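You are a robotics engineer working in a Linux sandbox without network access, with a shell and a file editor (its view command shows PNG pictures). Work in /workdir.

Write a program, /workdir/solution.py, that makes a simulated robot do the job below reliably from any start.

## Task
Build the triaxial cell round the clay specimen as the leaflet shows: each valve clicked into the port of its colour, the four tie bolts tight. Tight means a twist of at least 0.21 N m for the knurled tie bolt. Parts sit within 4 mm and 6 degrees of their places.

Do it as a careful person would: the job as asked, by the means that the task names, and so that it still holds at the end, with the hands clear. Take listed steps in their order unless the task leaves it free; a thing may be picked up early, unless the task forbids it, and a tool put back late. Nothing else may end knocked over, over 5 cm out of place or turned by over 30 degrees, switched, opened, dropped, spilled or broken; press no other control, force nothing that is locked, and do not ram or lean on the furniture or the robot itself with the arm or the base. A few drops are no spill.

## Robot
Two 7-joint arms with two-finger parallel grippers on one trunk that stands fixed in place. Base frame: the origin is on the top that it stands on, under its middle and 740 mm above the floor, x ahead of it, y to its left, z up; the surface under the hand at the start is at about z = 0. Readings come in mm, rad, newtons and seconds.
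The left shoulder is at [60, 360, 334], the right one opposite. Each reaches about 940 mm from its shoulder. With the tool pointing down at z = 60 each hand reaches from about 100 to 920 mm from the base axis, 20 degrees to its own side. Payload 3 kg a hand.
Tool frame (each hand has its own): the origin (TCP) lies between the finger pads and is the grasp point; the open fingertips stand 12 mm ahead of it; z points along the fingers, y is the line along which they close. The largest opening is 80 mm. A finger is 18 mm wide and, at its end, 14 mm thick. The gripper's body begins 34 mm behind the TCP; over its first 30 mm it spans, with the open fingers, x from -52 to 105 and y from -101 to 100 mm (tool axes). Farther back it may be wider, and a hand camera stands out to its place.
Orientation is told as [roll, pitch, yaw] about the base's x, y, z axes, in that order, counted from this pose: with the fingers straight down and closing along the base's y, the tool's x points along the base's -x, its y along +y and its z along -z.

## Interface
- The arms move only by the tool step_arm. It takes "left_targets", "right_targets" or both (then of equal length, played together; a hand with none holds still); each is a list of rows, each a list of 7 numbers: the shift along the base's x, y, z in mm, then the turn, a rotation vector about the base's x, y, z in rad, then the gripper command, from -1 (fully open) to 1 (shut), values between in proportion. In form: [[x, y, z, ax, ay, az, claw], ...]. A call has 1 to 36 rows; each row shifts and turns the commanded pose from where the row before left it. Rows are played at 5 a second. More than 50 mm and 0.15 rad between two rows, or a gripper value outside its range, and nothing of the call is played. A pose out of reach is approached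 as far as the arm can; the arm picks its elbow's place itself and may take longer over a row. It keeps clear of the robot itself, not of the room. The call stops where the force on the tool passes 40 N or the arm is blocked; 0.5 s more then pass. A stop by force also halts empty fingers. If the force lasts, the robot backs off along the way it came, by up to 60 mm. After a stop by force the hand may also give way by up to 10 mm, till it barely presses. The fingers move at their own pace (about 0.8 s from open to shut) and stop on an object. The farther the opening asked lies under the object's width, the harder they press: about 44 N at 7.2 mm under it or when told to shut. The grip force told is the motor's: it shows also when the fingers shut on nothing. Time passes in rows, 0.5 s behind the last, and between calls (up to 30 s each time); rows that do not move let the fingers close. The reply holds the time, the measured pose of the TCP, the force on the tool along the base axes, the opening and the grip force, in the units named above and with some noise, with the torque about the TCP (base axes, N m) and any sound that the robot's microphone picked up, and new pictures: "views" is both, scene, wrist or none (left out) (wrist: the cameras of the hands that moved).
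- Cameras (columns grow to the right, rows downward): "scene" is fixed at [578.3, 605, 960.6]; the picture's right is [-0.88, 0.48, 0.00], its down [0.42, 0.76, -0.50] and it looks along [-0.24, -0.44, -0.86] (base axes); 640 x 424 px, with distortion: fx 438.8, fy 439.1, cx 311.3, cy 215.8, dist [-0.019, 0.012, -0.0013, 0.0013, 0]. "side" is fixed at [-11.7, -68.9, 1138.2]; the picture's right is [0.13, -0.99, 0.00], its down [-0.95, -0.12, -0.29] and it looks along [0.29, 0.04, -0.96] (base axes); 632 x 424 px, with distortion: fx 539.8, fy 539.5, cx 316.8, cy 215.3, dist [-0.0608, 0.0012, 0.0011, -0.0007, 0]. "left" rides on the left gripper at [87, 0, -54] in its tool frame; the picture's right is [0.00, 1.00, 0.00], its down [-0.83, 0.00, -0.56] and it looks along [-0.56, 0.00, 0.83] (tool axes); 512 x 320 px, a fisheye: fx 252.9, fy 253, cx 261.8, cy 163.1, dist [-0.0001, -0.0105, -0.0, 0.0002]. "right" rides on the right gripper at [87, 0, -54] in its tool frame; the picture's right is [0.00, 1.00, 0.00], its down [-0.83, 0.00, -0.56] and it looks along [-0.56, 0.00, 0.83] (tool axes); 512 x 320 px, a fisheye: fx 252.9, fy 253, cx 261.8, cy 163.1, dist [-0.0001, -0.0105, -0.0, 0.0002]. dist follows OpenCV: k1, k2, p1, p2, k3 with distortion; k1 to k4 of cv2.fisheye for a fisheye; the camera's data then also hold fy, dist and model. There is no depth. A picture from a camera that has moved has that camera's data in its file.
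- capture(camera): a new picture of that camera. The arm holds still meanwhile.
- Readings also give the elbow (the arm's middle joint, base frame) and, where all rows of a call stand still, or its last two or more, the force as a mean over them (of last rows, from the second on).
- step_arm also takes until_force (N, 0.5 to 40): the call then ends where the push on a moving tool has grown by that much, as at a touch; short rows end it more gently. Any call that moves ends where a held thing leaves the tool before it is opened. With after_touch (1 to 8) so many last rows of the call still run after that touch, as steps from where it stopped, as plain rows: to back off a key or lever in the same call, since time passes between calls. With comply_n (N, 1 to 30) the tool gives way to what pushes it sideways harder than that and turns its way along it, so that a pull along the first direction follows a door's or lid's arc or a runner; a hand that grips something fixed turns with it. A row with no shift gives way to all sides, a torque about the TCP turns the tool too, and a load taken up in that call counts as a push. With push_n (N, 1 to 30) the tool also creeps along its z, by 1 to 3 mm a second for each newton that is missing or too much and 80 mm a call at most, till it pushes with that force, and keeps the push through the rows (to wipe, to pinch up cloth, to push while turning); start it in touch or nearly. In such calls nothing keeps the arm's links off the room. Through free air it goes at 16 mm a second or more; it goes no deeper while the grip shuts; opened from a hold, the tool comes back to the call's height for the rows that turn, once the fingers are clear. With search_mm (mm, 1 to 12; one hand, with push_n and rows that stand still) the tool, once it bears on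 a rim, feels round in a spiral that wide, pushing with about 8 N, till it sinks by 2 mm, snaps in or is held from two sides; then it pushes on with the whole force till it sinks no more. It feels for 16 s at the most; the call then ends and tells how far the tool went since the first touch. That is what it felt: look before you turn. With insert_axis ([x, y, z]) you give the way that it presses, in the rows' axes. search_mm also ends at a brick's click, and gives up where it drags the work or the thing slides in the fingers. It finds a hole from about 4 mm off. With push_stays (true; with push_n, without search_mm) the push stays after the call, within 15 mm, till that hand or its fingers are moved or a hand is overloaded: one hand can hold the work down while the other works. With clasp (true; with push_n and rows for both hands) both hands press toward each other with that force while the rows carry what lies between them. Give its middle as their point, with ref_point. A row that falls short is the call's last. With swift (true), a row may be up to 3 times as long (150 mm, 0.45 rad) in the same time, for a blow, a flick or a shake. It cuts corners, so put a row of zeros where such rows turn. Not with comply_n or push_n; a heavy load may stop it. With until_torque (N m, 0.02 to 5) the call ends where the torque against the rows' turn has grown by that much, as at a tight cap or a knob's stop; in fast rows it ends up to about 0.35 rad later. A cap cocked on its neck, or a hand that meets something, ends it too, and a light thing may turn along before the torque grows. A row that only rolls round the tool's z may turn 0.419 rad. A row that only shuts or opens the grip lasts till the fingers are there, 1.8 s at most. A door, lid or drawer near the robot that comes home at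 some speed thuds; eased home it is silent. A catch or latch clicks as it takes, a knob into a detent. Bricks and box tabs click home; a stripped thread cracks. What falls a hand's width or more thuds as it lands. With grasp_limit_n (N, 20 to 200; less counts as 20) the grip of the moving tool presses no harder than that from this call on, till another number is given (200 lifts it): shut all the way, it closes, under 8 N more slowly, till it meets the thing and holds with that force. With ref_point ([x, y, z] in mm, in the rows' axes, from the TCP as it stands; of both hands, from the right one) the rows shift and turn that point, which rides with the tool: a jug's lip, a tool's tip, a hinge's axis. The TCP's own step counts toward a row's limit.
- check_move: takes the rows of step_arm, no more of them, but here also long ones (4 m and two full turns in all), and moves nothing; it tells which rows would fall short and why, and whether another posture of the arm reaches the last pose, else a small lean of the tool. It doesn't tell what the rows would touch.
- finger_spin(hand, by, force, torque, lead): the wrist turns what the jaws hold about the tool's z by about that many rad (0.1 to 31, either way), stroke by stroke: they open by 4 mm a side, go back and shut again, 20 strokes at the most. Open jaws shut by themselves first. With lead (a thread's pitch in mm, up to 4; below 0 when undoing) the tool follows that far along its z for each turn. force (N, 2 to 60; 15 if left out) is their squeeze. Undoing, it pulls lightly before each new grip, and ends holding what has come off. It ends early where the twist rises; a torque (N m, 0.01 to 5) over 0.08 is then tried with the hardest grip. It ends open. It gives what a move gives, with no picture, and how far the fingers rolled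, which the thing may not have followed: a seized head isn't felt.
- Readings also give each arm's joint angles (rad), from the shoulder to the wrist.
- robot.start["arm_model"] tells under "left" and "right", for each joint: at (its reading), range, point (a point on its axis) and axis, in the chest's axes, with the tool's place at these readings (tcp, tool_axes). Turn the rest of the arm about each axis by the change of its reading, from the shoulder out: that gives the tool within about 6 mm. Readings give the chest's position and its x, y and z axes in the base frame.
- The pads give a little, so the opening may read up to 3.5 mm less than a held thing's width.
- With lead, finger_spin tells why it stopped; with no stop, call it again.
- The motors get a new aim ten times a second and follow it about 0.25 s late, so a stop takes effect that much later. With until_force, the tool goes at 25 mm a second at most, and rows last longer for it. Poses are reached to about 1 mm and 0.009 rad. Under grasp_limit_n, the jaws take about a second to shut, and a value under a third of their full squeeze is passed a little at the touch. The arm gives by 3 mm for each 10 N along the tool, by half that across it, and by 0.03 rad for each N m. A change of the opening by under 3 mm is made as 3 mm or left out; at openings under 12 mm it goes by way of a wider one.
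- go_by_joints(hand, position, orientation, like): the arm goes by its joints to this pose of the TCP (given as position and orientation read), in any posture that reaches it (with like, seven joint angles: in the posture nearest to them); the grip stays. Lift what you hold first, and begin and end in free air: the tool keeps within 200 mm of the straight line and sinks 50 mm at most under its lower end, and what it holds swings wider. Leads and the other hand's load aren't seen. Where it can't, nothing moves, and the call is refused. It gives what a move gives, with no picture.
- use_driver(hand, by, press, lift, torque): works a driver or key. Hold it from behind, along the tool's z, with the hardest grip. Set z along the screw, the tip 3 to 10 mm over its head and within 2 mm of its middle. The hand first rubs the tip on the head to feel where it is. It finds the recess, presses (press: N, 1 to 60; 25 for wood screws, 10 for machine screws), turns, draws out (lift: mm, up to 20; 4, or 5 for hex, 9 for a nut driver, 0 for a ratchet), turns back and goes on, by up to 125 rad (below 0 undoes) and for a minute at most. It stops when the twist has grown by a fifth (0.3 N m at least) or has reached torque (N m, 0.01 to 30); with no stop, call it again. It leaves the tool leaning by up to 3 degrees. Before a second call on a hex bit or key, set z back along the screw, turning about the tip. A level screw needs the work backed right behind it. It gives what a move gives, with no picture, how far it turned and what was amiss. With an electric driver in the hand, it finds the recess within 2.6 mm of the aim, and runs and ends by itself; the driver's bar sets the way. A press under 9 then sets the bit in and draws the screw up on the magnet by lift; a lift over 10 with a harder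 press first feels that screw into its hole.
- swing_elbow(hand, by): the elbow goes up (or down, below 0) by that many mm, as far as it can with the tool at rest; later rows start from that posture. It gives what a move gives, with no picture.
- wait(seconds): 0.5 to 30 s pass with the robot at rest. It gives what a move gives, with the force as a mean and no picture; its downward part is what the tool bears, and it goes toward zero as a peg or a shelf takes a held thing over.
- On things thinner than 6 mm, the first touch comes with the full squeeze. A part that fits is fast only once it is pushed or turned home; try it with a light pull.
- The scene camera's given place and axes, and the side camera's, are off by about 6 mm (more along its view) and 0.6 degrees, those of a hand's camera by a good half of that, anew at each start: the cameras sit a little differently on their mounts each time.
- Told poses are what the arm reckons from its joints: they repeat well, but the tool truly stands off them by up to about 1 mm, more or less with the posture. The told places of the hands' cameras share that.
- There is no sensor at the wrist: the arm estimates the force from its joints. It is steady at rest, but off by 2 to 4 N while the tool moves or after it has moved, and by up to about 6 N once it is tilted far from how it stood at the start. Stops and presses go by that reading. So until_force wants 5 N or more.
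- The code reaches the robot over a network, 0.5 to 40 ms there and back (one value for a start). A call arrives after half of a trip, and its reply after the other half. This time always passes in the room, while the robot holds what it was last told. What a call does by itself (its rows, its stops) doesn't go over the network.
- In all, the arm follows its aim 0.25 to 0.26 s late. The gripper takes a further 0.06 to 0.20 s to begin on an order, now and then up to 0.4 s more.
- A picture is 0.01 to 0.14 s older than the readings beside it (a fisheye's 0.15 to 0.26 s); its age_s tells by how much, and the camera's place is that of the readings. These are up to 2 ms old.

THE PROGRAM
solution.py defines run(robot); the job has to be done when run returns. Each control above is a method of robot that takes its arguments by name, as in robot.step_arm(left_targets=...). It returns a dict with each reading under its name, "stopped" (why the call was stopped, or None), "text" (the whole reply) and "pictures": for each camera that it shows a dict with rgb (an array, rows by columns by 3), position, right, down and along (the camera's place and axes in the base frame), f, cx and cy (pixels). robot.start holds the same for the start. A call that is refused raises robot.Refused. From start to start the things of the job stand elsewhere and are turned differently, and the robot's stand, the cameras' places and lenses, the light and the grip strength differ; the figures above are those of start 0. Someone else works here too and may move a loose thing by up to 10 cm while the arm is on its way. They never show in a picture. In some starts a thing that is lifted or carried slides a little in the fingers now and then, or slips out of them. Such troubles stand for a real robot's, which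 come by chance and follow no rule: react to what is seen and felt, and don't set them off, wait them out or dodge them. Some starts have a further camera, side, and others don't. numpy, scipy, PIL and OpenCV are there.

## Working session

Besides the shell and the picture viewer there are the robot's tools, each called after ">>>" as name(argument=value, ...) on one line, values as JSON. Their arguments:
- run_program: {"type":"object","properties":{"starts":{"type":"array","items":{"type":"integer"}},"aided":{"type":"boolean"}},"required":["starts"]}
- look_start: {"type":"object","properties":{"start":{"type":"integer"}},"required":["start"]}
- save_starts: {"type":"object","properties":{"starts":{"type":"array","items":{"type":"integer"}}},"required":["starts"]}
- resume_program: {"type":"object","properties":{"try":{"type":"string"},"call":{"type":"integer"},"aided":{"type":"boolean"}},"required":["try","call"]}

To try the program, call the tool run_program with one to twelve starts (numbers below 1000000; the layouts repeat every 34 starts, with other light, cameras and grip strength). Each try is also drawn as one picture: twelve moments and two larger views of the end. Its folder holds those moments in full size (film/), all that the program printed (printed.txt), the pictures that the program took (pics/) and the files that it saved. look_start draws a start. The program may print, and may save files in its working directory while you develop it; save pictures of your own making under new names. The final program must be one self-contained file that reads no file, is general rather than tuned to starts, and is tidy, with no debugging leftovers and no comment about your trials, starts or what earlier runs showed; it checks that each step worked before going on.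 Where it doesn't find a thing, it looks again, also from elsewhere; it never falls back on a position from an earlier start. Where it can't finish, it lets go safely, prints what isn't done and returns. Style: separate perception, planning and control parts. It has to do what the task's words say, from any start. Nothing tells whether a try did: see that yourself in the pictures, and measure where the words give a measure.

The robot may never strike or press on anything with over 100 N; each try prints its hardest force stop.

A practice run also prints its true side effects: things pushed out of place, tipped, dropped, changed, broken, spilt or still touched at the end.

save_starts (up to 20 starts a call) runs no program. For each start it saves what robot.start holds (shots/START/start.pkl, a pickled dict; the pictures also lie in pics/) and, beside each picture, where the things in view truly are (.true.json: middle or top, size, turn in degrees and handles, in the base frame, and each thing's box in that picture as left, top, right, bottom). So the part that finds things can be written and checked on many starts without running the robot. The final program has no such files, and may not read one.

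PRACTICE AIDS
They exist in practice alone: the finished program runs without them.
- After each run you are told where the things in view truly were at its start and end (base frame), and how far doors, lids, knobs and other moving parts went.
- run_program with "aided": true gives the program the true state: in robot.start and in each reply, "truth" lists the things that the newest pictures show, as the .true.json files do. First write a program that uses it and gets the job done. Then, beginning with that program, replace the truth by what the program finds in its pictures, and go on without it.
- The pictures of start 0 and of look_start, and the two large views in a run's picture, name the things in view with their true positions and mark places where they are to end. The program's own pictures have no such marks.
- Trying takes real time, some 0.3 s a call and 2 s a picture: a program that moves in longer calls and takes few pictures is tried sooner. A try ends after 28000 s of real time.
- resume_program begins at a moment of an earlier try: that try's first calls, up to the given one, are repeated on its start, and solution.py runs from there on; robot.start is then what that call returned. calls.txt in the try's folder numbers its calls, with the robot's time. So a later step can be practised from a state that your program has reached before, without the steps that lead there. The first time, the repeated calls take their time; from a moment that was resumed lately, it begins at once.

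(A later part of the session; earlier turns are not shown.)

```bash
cd /workdir; cat src/j_job.py
```

```text
# ============================================================================
# The job
# ============================================================================

WayOut = namedtuple("WayOut", "point direction")


class Workshop:
    """The robot's moves, looks and grasps, of which the steps of the job are made."""

    def __init__(self, robot):
        self.rig = Rig(robot)
        self.things, self.arms = self.rig.things, list(self.rig.arms.values())
        self.parked = {}
        self.fitted = []
        self.lost = {}

    # ---- getting about ----

    def plans(self, arm, options, without=(), opening=None, load=True, other_q=None):
        """The options that the arm can follow, best first."""
        room = self.rig.room(arm, without, other_q)
        steps = 1 if all(o.way[0] is o.way[-1] for o in options) else 4
        return best_ways(room, arm.hand, options, arm.carried(opening, load), arm.q, steps)

    def best_for_either(self, options, name):
        """The best plan of either arm for grasping a part, with the other arm parked; or None."""
        plans = []
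        for arm, opening in itertools.product(self.arms, sorted({option.note.opening for option in options})):
            group = [option for option in options if option.note.opening == opening]
            plans += self.plans(arm, group, [name], opening, other_q=self.parked[self.rig.other(arm).hand])[:1]
        return min(plans, key=lambda plan: plan.cost, default=None)

    def travel(self, arm, posture):
        """A posture that the arm fails to come to is shunned from then on."""
        try:
            self.rig.travel(arm, posture)
        except Trouble:
            if arm.holds or not arm.load:
                arm.shunned.append(posture)
            raise

    def go(self, arm, options, **how):
        """Takes the arm to the entry of the best option, and returns that option."""
        plans = self.plans(arm, options, **how)
        if not plans:
            raise Trouble(f"the {arm.hand} hand has no room")
        self.travel(arm, plans[0].entry)
        return plans[0].option

    def enter(self, plan):
        """Clears the other arm away, and brings the plan's arm to its entry."""
        arm = self.rig.arms[plan.hand]
        self.park(self.rig.other(arm))
        arm.set_opening(plan.option.note.opening)
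        self.travel(arm, plan.entry)
        return arm

    def park(self, arm):
        if arm.hand not in self.parked:
            self.go(arm, parking_options(arm.chain.side))
            self.parked[arm.hand] = arm.q
        self.rig.travel(arm, self.parked[arm.hand])

    def approach(self, arm, tool, direction=EZ, short=0.0, guarded=0.0):
        """Lines up with a pose and goes straight in, to that much short of it; the guarded end goes by feel."""
        start = tool.shifted(direction * dot(arm.pose.p - tool.p, direction))
        if norm(arm.pose.twist_to(start) * vec(1, 1, 1, 100, 100, 100)) > 2:
            arm.glide(start, 60)
        arm.way_out = WayOut(start.p, direction)
        if dot(arm.pose.p - tool.p, direction) > short + guarded + 3:
            arm.glide(tool.shifted((short + guarded) * direction), 70)
        if guarded:
            arm.settle(tool.shifted((short + guarded) * direction))
            arm.glide(tool.shifted(short * direction), 25, until_force=9)
        arm.settle(tool.shifted(short * direction))

    def lower(self, arm, tool, force=6.0, beyond=0.0, speed=8.0, along=0.0):
        """Lowers the load gently to a tool pose, or a little beyond; returns by how much it stayed short."""
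        arm.feel(arm.way_to(tool, along) - beyond * EZ, force, speed)
        self.check_grip(arm)
        return arm.pose.p[2] - tool.p[2]

    def leave(self, arm):
        """Takes the hand back out the way it came in."""
        if arm.way_out:
            point, direction = arm.way_out
            arm.glide(arm.pose.shifted(direction * dot(point - arm.pose.p, direction)), 80)
            arm.way_out = None

    # ---- looking ----

    def survey(self, yaw=0.0):
        """Pictures of the whole table, taken from above everything on it."""
        views = []
        self.things["unseen"] = Pose()
        try:
            for arm in self.arms:
                self.park(self.rig.other(arm))
                arm.set_opening(arm.OPEN)
                side, own = arm.chain.side, []
                for x, y in SURVEY_POINTS[::side]:
                    self.go(arm, viewing_options(arm.eye, vec(x, side * y, 0), 430, side * yaw, 0.3 + abs(yaw)))
                    own.append(self.rig.look(arm))
                arm.eye.white = np.median([view.table_colour() for view in own], axis=0)
                views += own
        finally:
            del self.things["unseen"]
        return views

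    def calibrate(self, arm):
        """Turns the hand round above the base, at two heights, to learn how its camera sits."""
        self.park(self.rig.other(arm))
        base, views = self.things["base"], []
        for height, yaws in ((260, (-3, -1, 1, 3)), (130, (3.4, 1.2, -1.2, -3.4))):
            for yaw in yaws:
                for plan in self.plans(arm, hovering_options(base([0, -24, 0]), height, yaw * np.pi / 4))[:1]:
                    self.travel(arm, plan.entry)
                    views.append(self.of(self.rig.look(arm), "base"))
        fit = calibrate(views, base)
        if fit is None or fit.quality < 0.7:
            raise Trouble(f"the {arm.hand} camera's pictures of the base do not agree")
        self.things["base"] = fit.pose
        return fit

    def get_bearings(self):
        """Finds all things on the table, and learns how the two cameras sit."""
        views = self.survey()
        stock = take_stock(views)
        if len(stock) <= len(STOCK):
            views += self.survey(np.pi / 2)
            stock = take_stock(views)
        if not {"base", "leaflet", "bolt rack"} <= set(stock):
            raise Trouble("the base, the leaflet or the bolt rack is not seen")
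        self.things.update(stock)
        for arm in self.arms[::-1]:
            self.calibrate(arm)
        self.things.update(take_stock(views), base=self.things["base"])

    def of(self, view, name):
        """The view as far as nothing else hides that part in it."""
        loads = {arm.load: arm.pose * arm.held for arm in self.arms if arm.load}
        return view.behind(solids_of({**self.things, **loads}, [name]))

    @property
    def landmark(self):
        """The part by which the cell is found: the base, until the plate hides it."""
        return "plate" if "plate" in self.fitted else "base"

    def note(self, name, pose):
        """Notes where a part is; the rest of the cell goes along with its landmark."""
        if name == self.landmark == "plate":
            pose = Pose.flat(pose.p, self.things[name].yaw + wrap(pose.yaw - self.things[name].yaw, np.pi / 2))
        if name == self.landmark:
            moved = pose * self.things[name].inverse()
            self.things.update({part: moved * self.things[part] for part in ["base"] + self.fitted})
        self.things[name] = pose
        self.lost.pop(name, None)

    def locate(self, view, name):
        """Finds a resting part in a close view, at its known place or not far from it."""
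        view, known = self.of(view, name), self.things[name]
        fit = measure_around([view], name, known)
        pose = fit.pose
        if fit.quality < look_of(name).least - 0.05:
            pose = find([view], name, self.things, [(resting_as(name, known), known.p, 130)])
        if pose is None:
            self.lost[name] = known
            raise Trouble(f"the {name} is not where it was")
        self.note(name, pose)
        return self.things[name]

    def view_from(self, point, distance, yaw):
        """A picture of a point, taken by the nearest free hand."""
        arm = min((arm for arm in self.arms if not arm.load), key=lambda arm: norm(arm.chain.shoulder - point))
        self.park(self.rig.other(arm))
        arm.set_opening(arm.OPEN)
        self.go(arm, viewing_options(arm.eye, point, distance, yaw, 1.0))
        return self.rig.look(arm)

    def seek(self, name):
        """Looks for a part round where it was last, from several sides, and then all over the table."""
        last, pose = self.lost.get(name), None

        def found_in(views, centre, reach):
            trials = [(resting_as(name, last), last.p, 130)] if last else []
            if name != self.landmark:
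                trials += hiding_places(name, self.things, centre, reach)
            return find([self.of(view, name) for view in views], name, self.things, trials)

        if name != self.landmark:
            self.things.pop(name, None)
        if last:
            pose = found_in([self.view_from(last.p - 50 * heading(yaw), 310, yaw) for yaw in (0, 2.1, -2.1)], last.p, 190)
        for yaw in (0.0, np.pi / 2) if not any(arm.load for arm in self.arms) else ():
            pose = pose or found_in(self.survey(yaw), TABLE_MIDDLE, TABLE_REACH)
        if pose is None:
            raise Trouble(f"the {name} is not to be found")
        self.note(name, pose)

    # ---- grasping and letting go ----

    def check_grip(self, arm):
        if not arm.holds:
            raise Trouble(f"the {arm.load} has left the hand")

    def check_load(self, arm, view):
        """Makes sure that the hand still holds its load, and sees how it lies there now."""
        self.check_grip(arm)
        fit = measure_held(view, arm.load, arm.held)
        if fit.quality > 0.3:
            arm.held = fit.pose

    def grasp(self, arm, name, pose, grip):
        tool = arm.pose
        arm.set_opening(0, grip.force)
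        width = arm.opening
        if abs(width - grip.width) > 3 if grip.width else width < 5:
            arm.set_opening(grip.opening)
            raise Trouble(f"the jaws shut to {width:.0f} mm on the {name}")
        arm.load, arm.grip, arm.held = name, grip._replace(width=width), closed_on(tool, pose, grip)

    def let_go(self, arm):
        """Opens the jaws; returns where that leaves the load."""
        pose = arm.pose * arm.held
        arm.set_opening(arm.grip.release)
        arm.load = None
        return pose

    def pick(self, name, options_for):
        """Picks a part up by the best of options_for(pose), after a close look; returns the arm."""
        for _ in range(4):
            planned = self.things[name]
            plan = self.best_for_either(options_for(planned), name)
            if plan is None:
                raise Trouble(f"no hand has room at the {name}")
            arm, grip = self.enter(plan), plan.option.note
            pose = self.locate(self.rig.look(arm), name)
            shift = pose(grip.height * EZ) - planned(grip.height * EZ)
            if norm(shift) < 4 and angle_between(planned.axis, pose.axis) < 0.15:
                break
        else:
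            raise Trouble(f"the {name} does not keep its place")
        swing = rotvec_of(turn_onto(planned.axis, pose.axis))
        try:
            self.approach(arm, plan.option.way[0].nudged(vec(shift, swing)), guarded=26)
            self.grasp(arm, name, pose, grip)
        except Trouble:
            arm.shunned.append(plan.inner)
            raise
        del self.things[name]
        self.leave(arm)
        self.check_grip(arm)
        return arm

    def set_aside(self, arm):
        """Puts the load down on an open stretch of table."""
        name = arm.load
        self.park(self.rig.other(arm))
        spots = free_spots(self.rig.room(arm), arm.pose, name, arm.held, arm.carried(arm.grip.release, load=False))
        tool = self.go(arm, spots, opening=arm.grip.release, load=False).way[0]
        self.approach(arm, tool, short=20)
        self.lower(arm, tool, speed=15)
        pose = self.let_go(arm)
        self.things[name] = settled(name, pose)
        self.leave(arm)
        self.locate(self.rig.look(arm), name)

    def hand_over(self, giver):
        """Passes a part that is held low to the other hand, which takes its top; returns that arm."""
        taker, name = self.rig.other(giver), giver.load
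        grip = GRIPS[kind_of(name)]
        self.check_load(giver, self.rig.look(giver))
        for _ in range(3):
            held = giver.held
            grip = grip._replace(height=max(grip.height, giver.grip.height + 24, held.inverse().p[2] + 24))
            for offer in self.plans(giver, offering_options(held, grip.height, giver.chain.side)):
                tool = offer.option.way[0]
                takes = self.plans(taker, taking_options(tool, tool * held, grip), [name], grip.opening, other_q=offer.inner)
                if takes:
                    break
            else:
                self.set_aside(giver)
                raise Trouble(f"the hands have no room to pass the {name}")
            self.travel(giver, offer.inner)
            self.check_load(giver, self.rig.look(giver))
            if angle_between(held.axis, giver.held.axis) < 0.12:
                break
        taker.set_opening(grip.opening)
        self.travel(taker, takes[0].entry)
        view = self.rig.look(taker)
        self.check_grip(giver)
        pose = measure([view], name, giver.pose * giver.held, vec(1.5, 1.5, 1.5, 0.01, 0.01, 0.01), reach=6).pose
        take = min((o.way[0] for o in taking_options(giver.pose, pose, grip)), key=lambda t: norm(taker.pose.twist_to(t)[3:]))
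        self.approach(taker, take, -take.axis, guarded=18)
        self.grasp(taker, name, pose, grip)
        self.let_go(giver)
        giver.way_out = WayOut(backed_off(giver.pose).p, -giver.pose.axis)
        self.leave(giver)
        self.leave(taker)
        return taker

    def take(self, name):
        """Gets a part into a hand, by its top; returns the arm."""
        arm = next((arm for arm in self.arms if arm.load == name), None)
        if arm and arm.grip.width and arm.held.axis[2] < -0.85:
            return arm
        if arm and abs(arm.held.axis[1]) > 0.7:
            self.set_aside(arm)
            arm = None
        if arm is None:
            if name not in self.things:
                self.seek(name)
            for _ in range(3 if kind_of(name) == "valve" else 0):
                plan = self.best_for_either(grasps(name, self.things[name]), name)
                if plan and plan.cost < 7 or abs(self.things[name].axis[2]) > 0.8:
                    break
                self.set_aside(self.pick(name, pinches))
            arm = self.pick(name, lambda pose: grasps(name, pose))
        return arm if arm.held.axis[2] < -0.7 else self.hand_over(arm)

    def recover(self):
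        """Brings the hands back into free air after a trouble, and looks for what has gone astray."""
        for arm in sorted(self.arms, key=lambda arm: arm.way_out is None):
            arm.rest()
            if arm.load and not arm.holds:
                self.lost[arm.load], arm.load = settled(arm.load, arm.pose * arm.held), None
            if not arm.load and arm.asked_opening == 0:
                arm.set_opening(arm.grip.release)
            self.leave(arm)
        for name in list(self.lost):
            self.seek(name)
```

```bash
cd /workdir; cat src/k_steps.py
```

```text
# Where each stacked part's underside comes to rest, and the height that it must clear to get there.
SEATS = {"ring": (22.0, 44), "stone 1": (44.0, 44), "specimen": (50.4, 50.4), "stone 2": (126.4, 126.4),
         "cap": (132.8, 132.8), "chamber": (27.0, 154), "plate": (161.0, 167)}
PLATE_TOP = SEATS["plate"][0] + PLATE_FACE
BUSH_TOP = 207.0
VALVE_SEAT = 12.0
THREAD_START, NEARLY_HOME, THREAD_END = 19.3, 12.7, 11.5
LEAD = 1.25 / (2 * np.pi)
LAST_PULL, AT_ONCE = 0.7, 0.6
FINGERTIP = 12.0
PISTON_SEAT = 147.0
ANVIL_SOCKET = 6.5
PATIENCE = 6000.0


class Builder(Workshop):
    """The steps of the leaflet."""

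    def __init__(self, robot):
        super().__init__(robot)
        self.caught, self.snug = set(), set()
        self.attempt = 0

    # ---- setting a part on the cell ----

    def refit(self, view, name):
        """The pose of a part of the cell, brought up to date if there is a view."""
        if view:
            self.locate(view, self.landmark)
            if self.landmark == "plate":
                base = measure([self.of(view, "base")], "base", self.things["base"], vec(1, 1, 0, 0, 0, 0.01), reach=3)
                if base.quality > 0.7 and base.seen > 60:
                    self.things["base"] = base.pose
        return self.things[name]

    def seat_on(self, name, height, point=(0, 0, 0)):
        """A seat is a function from a view, or None, to a point and the direction up from it."""
        return lambda view: (vec(self.refit(view, name)(point)[:2], height), EZ)

    def bring(self, arm, seat, lift):
        """Carries the load to that high above its seat, and returns the tool pose that sets it there."""
        self.park(self.rig.other(arm))
        beneath = [name for name in ["base"] + self.fitted if kind_of(name) not in ("valve", "bolt")]
        for _ in range(3):
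            yaw = self.things["base"].yaw if arm.load == "plate" else None
            planned = self.go(arm, setting_options(arm.held, seat(None)[0], lift, yaw), without=beneath, load=False).way[0]
            tool = self.aim(arm, planned, seat)
            change = planned.twist_to(tool)
            if norm(change[:3]) < 12 and norm(change[3:]) < 0.2:
                return tool
        raise Trouble(f"the {arm.load} does not come to its place")

    def aim(self, arm, tool, seat):
        """Corrects a tool pose for setting the load on its seat, by a picture of both."""
        view = self.rig.look(arm)
        self.check_load(arm, view)
        point, axis = seat(view)
        return aligned(tool, arm.held, point, axis, self.things["base"].yaw if arm.load == "plate" else None)

    def hover(self, arm, seat, depth):
        """Brings the load to just above what lies depth above its seat; returns the seated tool pose."""
        first = self.bring(arm, seat, depth + 35)
        self.approach(arm, first, first.R @ arm.held.axis, depth + 8)
        tool = self.aim(arm, first, seat)
        if norm(tool.p - first.p) > 12:
            raise Trouble(f"the {arm.load} or its place has moved")
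        return tool

    def dab(self, arm, tool, sink, pivot=0.0):
        """Dabs round an opening with the load's end until that sinks in; returns how far off it went in.

        At the tool pose the end is thought to be level with the opening's rim.  Once in, it sinks
        freely by sink.  With a pivot, the load is not shifted but swung about a point that far up it.
        """
        end, up = tool(arm.held.p), tool.R @ arm.held.axis
        axes = np.array([np.cross(tool.R[:, 1], up), tool.R[:, 1], up])
        spread = vec(0.7 + norm(arm.held.p) / 250, 0.7) * (1 + self.attempt / 3)
        rim, touches = -0.5, []
        for _ in range(25):
            offset = likeliest_spot([t[:2] for t in touches if t[2] > rim - sink / 2], spread) @ axes[:2]
            trial = swung(tool, end + pivot * up, end, offset) if pivot else tool.shifted(offset)
            above = trial.shifted((rim + (3 if touches else 4.5)) * up)
            if pivot:
                arm.glide(above, 40)
            arm.settle(above, 0.5, pivot)
            self.lower(arm, trial.shifted((rim - sink - 1) * up), along=pivot)
            touch = axes @ (arm.pose(arm.held.p) - end)
            if touch[2] < rim - sink / 2:
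                return touch[:2] @ axes[:2]
            rim = max(rim, touch[2])
            touches.append(touch)
            arm.glide(arm.pose.shifted((rim + 3 - touch[2]) * up), 20)
        raise Trouble(f"the {arm.load} does not find its way in")

    def thread(self, arm, seat, depth, sink):
        """Feeds the load's end into an opening that lies depth above its seat; returns the seated tool pose."""
        tool = self.hover(arm, seat, depth)
        return tool.shifted(self.dab(arm, tool.shifted(depth * tool.R @ arm.held.axis), sink))

    def start_rod(self, arm, seat, depth, sink):
        """Starts a long rod into its hole in the plate and stands it straight; returns the seated tool pose.

        Where its end goes in tells how it hangs in the fingers.
        """
        tool = self.hover(arm, seat, depth)
        point, up, closing = tool(arm.held.p), tool.R @ arm.held.axis, tool.R[:, 1]
        offset = 0.8 * self.dab(arm, tool.shifted(depth * up), sink)
        aside = closing * dot(offset, closing)
        arm.held = tool.inverse() * swung(tool * arm.held, tool.p, point, aside - offset)
        tool = aligned(tool, arm.held, point + aside, up)
        arm.settle(tool.shifted(dot(arm.pose.p - tool.p, up) * up))
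        return tool

    def release(self, arm, height):
        """Lets go of a part on the cell; returns a picture of it from where the hand has come to."""
        name, pose = arm.load, self.let_go(arm)
        self.things[name] = Pose.flat(vec(pose.p[:2], height), pose.yaw)
        self.fitted.append(name)
        self.leave(arm)
        return self.rig.look(arm)

    def inspect(self, name, view, allowed):
        """Makes sure that a part sits on the cell's axis; if not, it counts as not fitted."""
        for yaw in (0.0, 2.1, None):
            if view:
                if name != "plate":
                    self.refit(view, name)
                fit = measure_around([self.of(view, name)], name, self.things[name])
                if fit.quality > look_of(name).least - 0.05:
                    break
            if yaw is None:
                self.fitted.remove(name)
                self.lost[name] = self.things[name]
                raise Trouble(f"the {name} is not on the cell")
            view = self.view_from(self.things[name].p, 260, yaw)
        self.things[name] = fit.pose
        marks = BOLT_HOLES if name == "plate" else np.zeros((1, 3))
        off = cdist(fit.pose(marks)[:, :2], self.things["base"](marks)[:, :2]).min(1).max()
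        if off > min(allowed + 0.5 * self.attempt, 3.5):
            self.fitted.remove(name)
            raise Trouble(f"the {name} sits {off:.1f} mm off")

    # ---- the steps ----

    def fit_valve(self, name):
        arm = self.take(name)
        self.rig.sounds.clear()
        tool = self.thread(arm, self.seat_on("base", VALVE_SEAT, PORTS[VALVES.index(name)]), DECK + 0.6 - VALVE_SEAT, 2.9)
        unloaded = arm.force[2]
        for _ in range(14):
            if any("snap" in sound for sound in self.rig.sounds):
                return self.release(arm, VALVE_SEAT)
            if arm.force[2] - unloaded > 29 or arm.shift(vec(0.6 * (tool.p - arm.pose.p)[:2], -1.8, 0, 0, 0), 10):
                break
        raise Trouble(f"the {name} does not click")

    def fit_valves(self):
        """Fits the valves, each time the one that is easiest to grasp."""
        failures = {name: 0 for name in VALVES if name not in self.fitted}
        while failures:
            plans = {name: self.best_for_either(grasps(name, self.things[name]), name)
                     for name in failures if name in self.things}
            name = min(failures, key=lambda name: 100 * failures[name] + (plans[name].cost if plans.get(name) else 50))
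            try:
                self.persist(self.fit_valve, name, attempts=3)
                del failures[name]
            except Trouble:
                failures[name] += 1
                self.empty_hands()
                if failures[name] == 3:
                    raise

    def stack(self, name):
        view = None
        if name not in self.fitted:
            arm = self.take(name)
            height, clears = SEATS[name]
            let_go_at = SPIGOT_TOP + 0.7 if name == "ring" else height
            tool = self.hover(arm, self.seat_on("chamber" if name == "plate" else "base", let_go_at), clears - let_go_at)
            for level in sorted({clears - let_go_at + 3.5, 12 if name == "chamber" else 3.5}, reverse=True):
                if self.lower(arm, tool.shifted(level * EZ), 8 if level > 4 else 6, speed=25 if name == "chamber" else 8) > 3:
                    raise Trouble(f"something is in the way of the {name}")
                arm.settle(tool.shifted(level * EZ), 0.5)
            if self.lower(arm, tool, beyond=0 if name == "ring" else 1.5) > 2.5:
                raise Trouble(f"the {name} does not go down to its seat")
            view = self.release(arm, height)
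        self.inspect(name, view, 3.0 if name == "ring" else 2.0)

    def bolt_seat(self, name):
        """The line from a bolt's threaded hole in the base through the plate's hole above it."""
        def seat(view):
            above = self.refit(view, "plate")(BOLT_HOLES + PLATE_FACE * EZ)
            thread = self.things["base"](BOLT_HOLES[BOLTS.index(name)] + THREAD_START * EZ)
            return thread, unit(above[norm(above - thread).argmin()] - thread)
        return seat

    def find_thread(self, arm, tool):
        """Feels for the base's hole with a bolt that runs through the plate, near its seated tool pose."""
        lead_in = DECK - THREAD_START
        self.dab(arm, tool.shifted(lead_in * tool.R @ arm.held.axis), lead_in - 0.3, PLATE_TOP - 5 - DECK)

    def insert_bolt(self, name):
        arm = self.take(name)
        depth = PLATE_TOP - THREAD_START
        tool = self.start_rod(arm, self.bolt_seat(name), depth, 8.0)
        for height in np.linspace(depth - 10, 8, 4)[1:]:
            if self.lower(arm, tool.shifted(height * tool.R @ arm.held.axis), 10, speed=25, along=depth - height) > 3:
                raise Trouble(f"the {name} sticks in the plate")
        self.find_thread(arm, tool)
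        self.release(arm, THREAD_START)

    def head_of(self, name, view=None):
        """Where a bolt in the cell is to be gripped."""
        foot, up = self.bolt_seat(name)(view)
        return vec((foot + up * (PLATE_TOP - THREAD_START))[:2], self.things[name].p[2] + GRIPS["bolt"].height)

    def sink(self, name, by):
        """Notes that a bolt has gone down by that much."""
        bolt = self.things[name]
        self.things[name] = bolt.shifted(-min(by, bolt.p[2] - THREAD_END) * EZ)

    def sound(self, arm, name, tool):
        """Feels with the shut fingertips for a bolt's head, which may be lower than thought."""
        on_head = tool.shifted((TURNED["bolt"][1][2] - GRIPS["bolt"].height + FINGERTIP) * EZ)
        arm.set_opening(0, 20)
        self.approach(arm, on_head, short=THREAD_START - self.things[name].p[2] + 6)
        if not arm.feel(-18 * EZ):
            raise Trouble(f"the head of the {name} is not there")
        lower_by = on_head.p[2] - arm.pose.p[2]
        arm.glide(arm.pose.shifted(8 * EZ))
        arm.set_opening(GRIPS["bolt"].release)
        if abs(lower_by) > 1.5:
            self.sink(name, lower_by)

    def strokes(self, name, angles, sounding=False):
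        """Grips a bolt's head again and again; yields the arm and the angle that it may turn by each time."""
        grip, head = GRIPS["bolt"], self.head_of(name)
        plan = self.best_for_either(winding_options(head, angles), name)
        if plan is None:
            raise Trouble(f"no hand has room to turn the {name}")
        arm = self.enter(plan)
        aimed = plan.option.way[-2].shifted(self.head_of(name, self.rig.look(arm)) - head)

        def tool():
            return Pose(vec(aimed.p[:2], self.things[name].p[2] + grip.height), aimed.R)

        if sounding:
            self.sound(arm, name, tool())
        self.approach(arm, tool(), guarded=22)
        arm.way_out = WayOut(plan.option.way[-1].p, EZ)
        for _ in range(int(7 * np.pi / plan.option.note.angle) + 9):
            self.grasp(arm, name, Pose(tool().p - grip.height * EZ), grip)
            arm.load = None
            yield arm, plan.option.note.angle
            arm.set_opening(grip.release)
            arm.roll(-arm.rolled_since(aimed))
            arm.settle(tool())
        raise Trouble(f"the {name} turns and turns without getting tight")

    def take_hand_off(self, arm):
        arm.set_opening(arm.grip.release)
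        self.leave(arm)

    def run_down(self, name):
        """Starts a bolt in its thread, which a light pull proves, and screws it nearly home."""
        for count, (arm, stroke) in enumerate(self.strokes(name, (4.4, 3.2, 2.0), sounding=True)):
            to_go = (self.things[name].p[2] - NEARLY_HOME) / LEAD
            stroke = np.clip(to_go, 0.3, stroke)
            arm.shift(vec(0, 0, -0.7 if name in self.caught else -1.5, 0, 0, 0), 10)
            if arm.roll(stroke):
                raise Trouble(f"the {name} does not turn")
            height = arm.pose.p[2]
            if name in self.caught or arm.is_held_down():
                self.caught.add(name)
                self.sink(name, stroke * LEAD)
                if to_go - stroke < 0.3:
                    return self.take_hand_off(arm)
            elif count < 3:
                self.sink(name, height - arm.pose.p[2])
            else:
                arm.load = name
                self.find_thread(arm, arm.pose.shifted((THREAD_START - self.things[name].p[2]) * EZ))
                self.let_go(arm)
                self.sink(name, self.things[name].p[2] - THREAD_START)
                raise Trouble(f"the {name} has not caught its thread")

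    def draw_tight(self, name):
        """Turns a bolt until it resists two new grips at once, so that the fingers slip on it.

        That takes well over the twist asked for.  Returns the angle that it turned without resisting.
        """
        given, firm = 0.0, 0
        for arm, stroke in self.strokes(name, (2.0,) if name in self.snug else (3.8, 2.6, 2.0)):
            turned, resisted = arm.wind(stroke - LAST_PULL, 0.12)
            if resisted:
                arm.roll(LAST_PULL, 0.12)
            self.sink(name, turned * LEAD)
            given, firm = given + turned, firm + 1 if resisted and turned < AT_ONCE else 0
            if firm == 2:
                self.snug.add(name)
                self.take_hand_off(arm)
                return given

    def tighten(self):
        """Runs the bolts down and draws them tight crosswise, round by round, until none gives any more."""
        for name in BOLTS:
            self.persist(self.run_down, name, attempts=4)
        for _ in range(5):
            if max([self.persist(self.draw_tight, name, attempts=4) for name in BOLTS]) < 2 * AT_ONCE:
                return
        print("The bolts still gave a little in the last round.")

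    def fit_piston(self, name):
        """Pushes the piston through the bush, in which it rubs, down into the cap's recess."""
        arm = self.take(name)
        tool = self.start_rod(arm, self.seat_on("plate", PISTON_SEAT), BUSH_TOP - PISTON_SEAT, 5.0)
        for height in (38, 20, 9):
            if arm.shift(vec(arm.way_to(tool.shifted(height * EZ), BUSH_TOP - PISTON_SEAT - height - 20), 0, 0, 0), 15):
                raise Trouble("the piston sticks in the bush")
            arm.log_state()
        self.lower(arm, tool, 6, beyond=6, speed=5)
        for _ in range(2):
            if arm.pose.p[2] > tool.p[2] + 1:
                arm.shift(vec(0, 0, tool.p[2] - arm.pose.p[2], 0, 0, 0), 5)
                arm.log_state()
        if arm.pose.p[2] > tool.p[2] + 3:
            raise Trouble("the piston does not reach the cap's recess")
        self.release(arm, (arm.pose * arm.held).p[2])

    def fit_anvil(self, name):
        view = None
        if name not in self.fitted:
            arm = self.take(name)
            height = self.things["piston"].p[2] + TURNED["piston"][0][2] - ANVIL_SOCKET
            self.thread(arm, self.seat_on("plate", height), ANVIL_SOCKET, ANVIL_SOCKET - 1)
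            view = self.release(arm, height)
        self.inspect(name, view, 3.0)

    # ---- the whole ----

    def persist(self, step, *arguments, attempts=6):
        """Does a step; after a trouble it puts things right and tries again."""
        for self.attempt in range(attempts):
            try:
                if self.attempt:
                    self.recover()
                return step(*arguments)
            except Trouble as trouble:
                print(f"Trouble: {trouble}.")
                if self.attempt == attempts - 1 or self.rig.reply["clock"] > PATIENCE:
                    raise

    def empty_hands(self):
        """Gets the hands out of the work, and puts down on the table what they hold."""
        self.lost.clear()
        self.recover()
        for arm in self.arms:
            if arm.load:
                self.set_aside(arm)

    def stand_back(self):
        self.empty_hands()
        for arm in self.arms:
            self.park(arm)

    def steps(self):
        """The leaflet's steps in their order, each with its title."""
        def tried(step, *arguments):
            return lambda: self.persist(step, *arguments)

        return [("finding the parts", tried(self.get_bearings)), ("valves", self.fit_valves),
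                *[(name, tried(self.stack, name)) for name in SEATS],
                *[(name, tried(self.insert_bolt, name)) for name in BOLTS], ("tightening", self.tighten),
                ("piston", tried(self.fit_piston, "piston")), ("anvil", tried(self.fit_anvil, "anvil"))]


def run(robot):
    job = Builder(robot)
    steps = job.steps()
    try:
        while steps:
            steps[0][1]()
            steps.pop(0)
        print("The cell is built.")
    except Trouble:
        print("Not done:", ", ".join(title for title, _ in steps))
    try:
        job.persist(job.stand_back, attempts=3)
    except Trouble:
        print("The arms could not be taken back to their places of rest.")
```

```bash
cd /workdir; cat src/e_kin.py src/f_plan.py
```

```text
# ============================================================================
# Planning: the arms, the room and ways through it
# ============================================================================

def beads(a, b, radius, spacing=0.7):
    """Spheres (x, y, z, r) along a line."""
    a, b = np.array(a, float), np.array(b, float)
    count = int(np.ceil(norm(b - a) / (radius * spacing))) + 1
    return np.c_[np.linspace(a, b, count), np.full(count, radius)]


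def hand_spheres(side):
    """The gripper's body, its camera and the wrist's last link, in the tool frame."""
    parts = [beads([0, -82, z], [0, 82, z], 23, 0.9) for z in (-58, -84)]
    parts += [beads([x, -94, -42], [x, 94, -42], 9, 1.4) for x in (-12, 12)]
    parts += [beads([0, y, -43], [0, y, -95], 10, 1.5) for y in (-93, 93)]
    parts += [beads([-41, -8, z], [-41, 8, z], 14, 1.2) for z in (-55, -72)]
    parts += [beads([92, -4, -60], [92, 4, -60], 18), beads([82, 0, -70], [35, 0, -98], 15, 1.2),
              beads([0, 0, -122], [0, 0, -160], 47), beads([0, -70, -126], [0, 74, -126], 25, 1.0),
              beads([0, -98, -85], [0, -98, -118], 14, 1.2)]
    return np.vstack(parts) * [1, -side, 1, 1]


def finger_spheres(opening):
    half = []
    for x in (-5, 5):
        half += [beads([x, 4.5, 7.5], [x, 4.5, -6], 4.7, 1.0), beads([x, 9.5, 7.5], [x, 10.5, -6], 4.7, 1.0)]
    half.append(beads([0, 11, -12], [0, 17, -30], 11.5))
    half = np.vstack(half) + [0, opening / 2, 0, 0]
    return np.vstack([half, half * [1, -1, 1, 1]])


class Chain:
    """One arm's kinematics and shape.  Methods take joint angles as arrays (..., 7)."""

    LEVER = 300.0

    def __init__(self, start, hand):
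        model = start["arm_model"][hand]
        chest = Pose(start["chest position"], np.array(start["chest axes"], float).T)
        self.side = 1 if hand == "left" else -1
        self.zero = np.array(model["at"])
        self.low, self.high = np.array(model["range"]).T
        self.points = chest(model["point"])
        self.axes = unit(np.array(model["axis"]) @ chest.R.T)
        self.tool = chest * Pose(model["tcp"], Rotation.from_matrix(np.array(model["tool_axes"]).T).as_matrix())
        self.shoulder = self.points[0]
        self.skew = np.array([np.cross(np.eye(3), a) for a in self.axes])
        self.link_of, self.links = self._link_spheres()
        self.hand = hand_spheres(self.side)

    def _link_spheres(self):
        shoulder, _, upper, elbow, wrist, _, last = self.points
        axes, inward = self.axes, -self.side * self.axes[5]
        fore = unit(axes[4] * dot(axes[4], wrist - elbow))
        root = wrist - fore * dot(wrist - elbow, fore)
        hub = last + self.tool.axis * dot(wrist - last, self.tool.axis)
        groups = [(0, beads(shoulder - 72 * axes[1], shoulder + 72 * axes[1], 60, 1.2)),
                  (2, beads(shoulder + 0.35 * (upper - shoulder), shoulder + 0.85 * (upper - shoulder), 63)),
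                  (3, beads(elbow - 58 * axes[3], elbow + 58 * axes[3], 58, 1.0)),
                  (3, beads(root + 60 * fore, root + 170 * fore, 61)),
                  (4, beads(wrist - 175 * fore + 50 * inward, wrist - 50 * fore + 85 * inward, 44)),
                  (4, beads(wrist, wrist + 76 * inward, 56)),
                  (5, beads(hub - 45 * self.tool.axis, hub + 20 * self.tool.axis, 52)),
                  (5, beads(wrist, hub, 50)[1:-1])]
        return np.concatenate([[k] * len(g) for k, g in groups]), np.vstack([g for _, g in groups])

    def motions(self, q):
        """How each link has turned and shifted from the model's posture."""
        delta = np.asarray(q, float) - self.zero
        R, t = np.eye(3), np.zeros(3)
        Rs, ts = [], []
        for k in range(7):
            angle = delta[..., k, None, None]
            own = np.eye(3) + np.sin(angle) * self.skew[k] + (1 - np.cos(angle)) * (self.skew[k] @ self.skew[k])
            after = R @ own
            t = t + (R - after) @ self.points[k]
            R = after
            Rs.append(R)
            ts.append(t)
        return np.stack(Rs, -3), np.stack(ts, -2)

    def forward(self, q):
        R, t = self.motions(q)
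        return R[..., 6, :, :] @ self.tool.p + t[..., 6, :], R[..., 6, :, :] @ self.tool.R

    def pose(self, q):
        return Pose(*self.forward(q))

    def spheres(self, q, carried):
        """Centres (..., n, 3) of the links' spheres, then of those carried in the tool frame."""
        R, t = self.motions(q)
        links = np.einsum("...kij,kj->...ki", R[..., self.link_of, :, :], self.links[:, :3]) + t[..., self.link_of, :]
        held = self.tool(carried[:, :3]) @ np.swapaxes(R[..., 6, :, :], -1, -2) + t[..., 6, None, :]
        return np.concatenate([links, held], -2)

    def slack(self, q):
        """How far the joint that is nearest to its end is from it."""
        return np.minimum(q - self.low, self.high - q).min(-1)

    def jacobian(self, q):
        """The tool's position and rotation, and (..., 7, 6) how each joint moves them."""
        Rs, ts = self.motions(q)
        p = Rs[..., 6, :, :] @ self.tool.p + ts[..., 6, :]
        axes = np.einsum("...kij,kj->...ki", Rs, self.axes)
        pivots = np.einsum("...kij,kj->...ki", Rs, self.points) + ts
        J = np.concatenate([np.cross(axes, p[..., None, :] - pivots) / self.LEVER, axes], -1)
        return p, Rs[..., 6, :, :] @ self.tool.R, J

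    def track(self, q, p, R, rounds=3):
        """The posture that the arm comes to when its tool makes a short move to (p, R)."""
        for _ in range(rounds):
            here, axes, J = self.jacobian(q)
            error = np.concatenate([(p - here) / self.LEVER, np.cross(axes, R, axis=-2).sum(-1) / 2], -1)
            normal = np.swapaxes(J, -1, -2) @ J + 1e-4 * np.eye(6)
            q = q + (J @ np.linalg.solve(normal, error[..., None]))[..., 0]
        return q

    def to_ask_for(self, q):
        """go_by_joints lets the elbow drift towards the joints' middles: ask for a little less."""
        swing = np.linalg.svd(self.jacobian(q)[2])[0][:, 6]
        asked = q - 0.06 * swing * (swing @ ((self.low + self.high) / 2 - q))
        return np.clip(asked, self.low + 0.01, self.high - 0.01)

    def postures(self, p, R, count=72):
        """All postures, sampled by the last joint, for tool poses (n, 3), (n, 3, 3).

        Returns the index of the pose that each belongs to, and the joint angles.
        """
        shoulder, _, upper, elbow, wrist, _, last = self.points
        axes = self.axes
        upper_len, fore_len = norm(elbow - shoulder), norm(wrist - elbow)
        roll = np.linspace(self.low[6], self.high[6], count + 2)[1:-1]
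        back = turn(np.outer(self.zero[6] - roll, axes[6]))
        whole = (R @ self.tool.R.T)[:, None]
        link6 = whole @ back
        w = (p + whole[:, 0] @ (last - self.tool.p))[:, None] + link6 @ (wrist - last)
        a6, a7 = link6 @ axes[5], link6 @ axes[6]
        reach = norm(w - shoulder)
        line = unit(w - shoulder)
        at_wrist = (reach ** 2 + fore_len ** 2 - upper_len ** 2) / (2 * reach * fore_len)
        at_shoulder = (reach ** 2 + upper_len ** 2 - fore_len ** 2) / (2 * reach * upper_len)
        fore_sign, upper_sign = np.sign(dot(axes[4], wrist - elbow)), np.sign(dot(axes[2], elbow - shoulder))
        with np.errstate(invalid="ignore", divide="ignore"):
            cone5 = np.arccos(at_wrist) + angle_between(axes[4] * fore_sign, wrist - elbow)
            cone3 = np.arccos(at_shoulder) + angle_between(axes[2] * upper_sign, elbow - shoulder)
            e1 = unit(a6 - line * dot(a6, line)[..., None])
            swing = np.arccos(dot(a6, line) / (np.tan(cone5) * dot(a6, e1)))
        bend = np.sign(dot(axes[3], np.cross(elbow - shoulder, wrist - shoulder)))

        def twist(before, about, after):
            return np.arctan2(dot(np.cross(before, after), about), dot(before, after) - dot(before, about) * dot(after, about))

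        found = []
        for way, flip in itertools.product((1, -1), (1, -1)):
            out = e1 * np.cos(swing)[..., None] + way * np.cross(line, e1) * np.sin(swing)[..., None]
            a5 = fore_sign * (line * np.cos(cone5)[..., None] - out * np.sin(cone5)[..., None])
            a3 = upper_sign * (line * np.cos(cone3)[..., None] + out * np.sin(cone3)[..., None])
            a2 = flip * unit(np.cross(axes[0], a3))
            now = [EX, axes[0], a2, a3, bend * np.cross(out, line), a5, a6, a7]
            then = [EX, *axes]
            q = [self.zero[k] + twist(*now[k:k + 3]) - twist(*then[k:k + 3]) for k in range(6)]
            found.append(np.stack([*q, np.broadcast_to(roll, reach.shape)], -1))
        middle = (self.low + self.high) / 2
        q = middle + wrap(np.concatenate(found, 1) - middle)
        valid = np.nan_to_num(self.slack(q), nan=-1) > 0
        return np.nonzero(valid)[0], q[valid]


def load_spheres(name, held):
    """Spheres round a part that the tool holds at the pose held."""
    kind = kind_of(name)
    if kind == "plate":
        parts = [beads([x, -46, 10], [x, 46, 10], 14, 1.3) for x in (-46, -15, 15, 46)]
    elif kind == "ring":
        parts = [np.c_[circle(43, 2.5, 16), np.full(16, 4.5)]]
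    elif kind == "chamber":
        parts = [beads([0, 0, 46], [0, 0, 94], 48), np.c_[circle(38, 9, 16), np.full(16, 10)]]
    else:
        parts = []
        for radius, bottom, top in TURNED[kind]:
            if top - bottom >= 2 * radius:
                parts.append(beads([0, 0, bottom + radius], [0, 0, top - radius], radius * 1.2, 1.5))
            else:
                half = (top - bottom) / 2
                parts.append(np.c_[circle(radius - half, bottom + half, 8), np.full(8, half + 1)])
    spheres = np.vstack(parts)
    return np.c_[held(spheres[:, :3]), spheres[:, 3]]


def robot_solids(chain):
    """The foot and column that an arm stands on."""
    foot = Pose([*chain.shoulder[:2], 0])
    shapes = [Solid.cylinder(72, 0, 80), Solid.cylinder(60, 0, 300), Solid.block((-160, 15), (-95, 95), (0, 18)),
              Solid.block((-145, 15), (-72, 72), (0, 85)), Solid.block((-115, 10), (-60, 60), (0, 120))]
    return [s.at(foot) for s in shapes]


MAST = [Solid.cylinder(46, 0, 85), Solid.block((-118, 74), (-30, 30), (80, 110)),
        Solid.cylinder(21, 0, 1000).at(Pose([-4, 0, 100], turn(-EY * 0.212)))]


class Room:
    """Tells how near one arm comes to everything else.  Gaps are capped at FAR."""

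    FAR = 60.0
    LINK_MARGIN = 18.0

    def __init__(self, chain, other, other_spheres, solids, shunned):
        self.chain, self.shunned = chain, shunned
        self.own = robot_solids(chain)
        self.solids = solids + MAST + robot_solids(other)
        self.other = np.vstack([other_spheres, beads(other.shoulder * [1, 1, 0.2], other.shoulder, 56, 1.2)])
        self.other[self.other[:, 3] > 40, 3] += self.LINK_MARGIN

    def gaps(self, centres, radii, solids):
        """Each sphere's distance from the solids."""
        gaps = np.full(centres.shape[:-1], self.FAR)
        radii = np.broadcast_to(radii, gaps.shape)
        for solid in solids:
            extent = np.abs(solid.pose.R) @ (solid.half + solid.rounding * vec(1, 1, 0)) + self.FAR
            near = centres[..., 2] - radii < solid.pose.p[2] + extent[2]
            for k in (0, 1):
                near &= np.abs(centres[..., k] - solid.pose.p[k]) - radii < extent[k]
            if near.any():
                gaps[near] = np.minimum(gaps[near], solid.distance(centres[near]) - radii[near])
        return gaps

    def from_other_arm(self, centres, radii):
        gaps = np.full(centres.shape[:-1], self.FAR)
        radii = np.broadcast_to(radii, gaps.shape)
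        where, size = self.other[:, :3], self.other[:, 3]
        low, high = (where - size[:, None]).min(0) - self.FAR, (where + size[:, None]).max(0) + self.FAR
        near = ((centres + radii[..., None] > low) & (centres - radii[..., None] < high)).all(-1)
        if near.any():
            gaps[near] = (cdist(centres[near], where) - size).min(1) - radii[near]
        return gaps

    def tool_gaps(self, p, R, carried):
        """Gaps (..., n) of the carried spheres at tool poses, whatever the posture."""
        centres = carried[:, :3] @ np.swapaxes(R, -1, -2) + p[..., None, :]
        return self.gaps(centres, carried[:, 3], self.solids + self.own)

    def arm_gaps(self, q, carried):
        """Gaps (..., n) of the links' spheres, then of the carried ones."""
        chain = self.chain
        centres = chain.spheres(q, carried)
        radii = vec(chain.links[:, 3], carried[:, 3])
        link = vec(chain.link_of, np.full(len(carried), 6))
        gaps = np.minimum(self.gaps(centres, radii, self.solids), self.from_other_arm(centres, radii))
        gaps[..., link == 0] = np.maximum(gaps[..., link == 0], self.FAR)
        outer, far = link >= 3, (link >= 4) & (radii > 12)
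        gaps[..., outer] = np.minimum(gaps[..., outer], self.gaps(centres[..., outer, :], radii[outer], self.own))
        for k in np.flatnonzero(link <= 2):
            apart = norm(centres[..., far, :] - centres[..., k, None, :]) - radii[far] - radii[k]
            gaps[..., far] = np.minimum(gaps[..., far], apart + 10)
        lifted = np.flatnonzero(radii > 8)
        gaps[..., lifted] = np.minimum(gaps[..., lifted], centres[..., lifted, 2] - radii[lifted])
        return gaps, centres[..., 2] - radii


def ease(gaps, radii):
    """One figure for a set of gaps, in which fingers need less room than links.

    15 is comfortable and 3 is the least that will do.
    """
    return (gaps * np.interp(radii, [5, 12, 25, 45], [3.5, 1.5, 1.3, 0.6])).min(-1)


def crowding(clearance):
    return np.where(clearance < 3, np.inf, np.maximum(18 - clearance, 0) ** 2 / 25)


def between(way, count):
    """Positions and rotations at count steps along each leg of a way of poses."""
    p, R = [way[0].p], [way[0].R]
    share = np.arange(1, count + 1)[:, None] / count
    for a, b in zip(way, way[1:]):
        twist = a.twist_to(b)
        p.extend(a.p + share * twist[:3])
        R.extend(turn(share * twist[3:]) @ a.R)
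    return np.array(p), np.array(R)


# A way is a list of tool poses joined by straight moves.  It is entered at its last pose.
Option = namedtuple("Option", "cost way note")
Plan = namedtuple("Plan", "cost hand option entry inner")


def follow(room, q, p, R, carried):
    """Costs of running through the poses (n, steps) from postures q, and the last postures."""
    chain = room.chain
    radii = vec(chain.links[:, 3], carried[:, 3])
    cost, worst = np.zeros(len(q)), np.full(len(q), np.inf)
    q = q.copy()
    for k in range(p.shape[1]):
        live = np.flatnonzero(np.isfinite(cost))
        moved = chain.track(q[live], p[live, k], R[live, k])
        slack = chain.slack(moved)
        sound = (slack > 0.04) & (np.abs(moved - q[live]).max(-1) < 0.6) & (moved[:, 3] > 0.62)
        sound &= norm(chain.forward(moved)[0] - p[live, k]) < 1.5
        q[live] = moved
        worst[live] = np.minimum(worst[live], ease(room.arm_gaps(moved, carried)[0], radii))
        strain = 25 * np.maximum(0.3 - slack, 0) ** 2 + 6 * np.maximum(1.0 - moved[:, 3], 0) ** 2
        cost[live] = np.where(sound & (worst[live] >= 3), np.maximum(cost[live], strain), np.inf)
    return cost + crowding(worst), q


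def best_ways(room, hand, options, carried, now, steps=4, enough=3):
    """The cheapest options with postures for them, best first."""
    chain = room.chain
    if not options:
        return []
    p, R = map(np.array, zip(*(between(o.way, steps) for o in options)))
    own_cost = np.array([o.cost for o in options])
    bound = own_cost + crowding(ease(room.tool_gaps(p, R, carried), carried[:, 3]).min(-1))
    order = [k for k in np.argsort(bound, kind="stable") if np.isfinite(bound[k])]
    plans = []
    for first in range(0, len(order), 12):
        batch = np.array(order[first:first + 12])
        if len(plans) >= enough and plans[0].cost < bound[batch[0]] + 1.5:
            break
        which, inner = chain.postures(p[batch, 0], R[batch, 0])
        keep = chain.slack(inner) > 0.04
        which, inner = batch[which[keep]], inner[keep]
        if not len(inner):
            continue
        cost, entry = follow(room, inner, p[which], R[which], carried)
        middle = (chain.low + chain.high) / 2
        cost += own_cost[which] + 0.25 * np.abs(entry - now).max(-1) + 0.1 * norm(entry - now)
        cost += 0.15 * ((inner - middle)[:, [0, 2, 4]] ** 2).sum(-1)
        for posture in room.shunned:
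            cost += 8 * (np.minimum(norm(entry - posture), norm(inner - posture)) < 0.7)
        for k in np.unique(which):
            best = min(np.flatnonzero(which == k), key=cost.__getitem__)
            if np.isfinite(cost[best]):
                plans.append(Plan(cost[best], hand, options[k], entry[best], inner[best]))
        plans.sort(key=lambda plan: plan.cost)
    return plans


class Router:
    """Finds postures that lead from one posture to another by straight joint moves.

    The tool keeps well away from everything where it can, and near upright if asked.
    """

    # Tries, gap to keep, height to keep and lean allowed, from generous to tight.
    STAGES = ((40, 35, 160, 0.35), (80, 25, 120, 0.7), (500, 15, 60, 1.5))

    def __init__(self, room, start, goal, carried, upright, rng):
        self.room, self.chain, self.carried, self.upright, self.rng = room, room.chain, carried, upright, rng
        self.ends = np.array([start, goal])
        self.end_gaps, self.end_heights = (np.min(v, -1) for v in room.arm_gaps(self.ends, carried))
        self.end_lean = self.lean(self.ends).max()

    def lean(self, q):
        return angle_between(self.chain.forward(q)[1][..., 2], -EZ)

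    def advance(self, a, b, stage):
        """The farthest posture that is come to on the way from a to b."""
        _, margin, floor, lean = stage
        q = np.linspace(a, b, int(np.abs(b - a).max() / 0.04) + 3)
        gaps, heights = self.room.arm_gaps(q, self.carried)
        away = np.abs(q[:, None] - self.ends).max(-1)
        fits = gaps.min(-1) >= np.minimum(margin, (self.end_gaps - 2 + 50 * away).min(-1))
        fits &= heights.min(-1) >= np.minimum(floor, (self.end_heights - 8 + 120 * away).min(-1))
        fits &= self.lean(q) < self.end_lean + lean + (0 if self.upright else 0.6)
        return b if fits.all() else q[max(fits.argmin() - 3, 0)]

    def sample(self, near):
        """A random posture, mostly with the tool higher and more upright than in posture near."""
        rng, chain = self.rng, self.chain
        q = near + rng.normal(0, rng.uniform(0.1, 0.7), 7)
        if rng.uniform() < 0.7:
            raised = chain.forward(near)[0] + vec(rng.normal(0, 70, 2), rng.uniform(0, 250))
            for share in (0.25, 0.5, 1.0):
                p, R = chain.forward(q)
                q = chain.track(q, p + share * (raised - p), turn(share * np.cross(R[:, 2], -EZ)) @ R, 1)
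        return np.clip(q, chain.low + 0.08, chain.high - 0.08)

    def connect(self, stage):
        """Grows a tree of paths from either end until the two meet."""
        trees = [[[end]] for end in self.ends]

        def nearest(tree, q):
            return min(tree, key=lambda path: norm(path[-1] - q))

        grown = trees[0][0]
        for k in range(stage[0]):
            met = nearest(trees[1 - k % 2], grown[-1])
            if self.advance(grown[-1], met[-1], stage) is met[-1]:
                return grown + met[::-1] if k % 2 == 0 else met + grown[::-1]
            tree = trees[1 - k % 2]
            pool = tree if self.rng.uniform() < 0.7 else trees[k % 2]
            target = self.sample(pool[self.rng.integers(len(pool))][-1])
            grown = nearest(tree, target)
            step = self.advance(grown[-1], target, stage)
            if norm(step - grown[-1]) > 0.1:
                grown = grown + [step]
                tree.append(grown)
        return None

    def shortened(self, path, stage):
        """The path without needless corners, and with the others cut as far as they can be."""
        k = 1
        while k < len(path) - 1:
            before, corner, after = path[k - 1:k + 2]
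            middle = (before + after) / 2
            for share in (1.0, 0.7, 0.4, 0.0):
                cut = corner + share * (middle - corner)
                if self.advance(before, cut, stage) is cut and self.advance(cut, after, stage) is after:
                    break
            path[k:k + 1] = [] if share == 1.0 else [cut]
            k += share != 1.0
        return path

    def route(self):
        """The postures after the start, or None."""
        for stage in self.STAGES:
            path = self.connect(stage)
            if path:
                return self.shortened(self.shortened(path, stage), stage)[1:]
        return None


def legs(chain, start, goal):
    """A straight joint move, cut into pieces in which the tool goes nearly straight."""
    p = chain.forward(np.linspace(start, goal, 9))[0]
    bulge = norm(p - np.linspace(p[0], p[-1], 9)).max()
    if bulge < 90 and p[:, 2].min() > min(p[0, 2], p[-1, 2]) - 25 and np.abs(goal - start)[:6].max() < 1.6:
        return [goal]
    middle = (start + goal) / 2
    return legs(chain, start, middle) + legs(chain, middle, goal)
```

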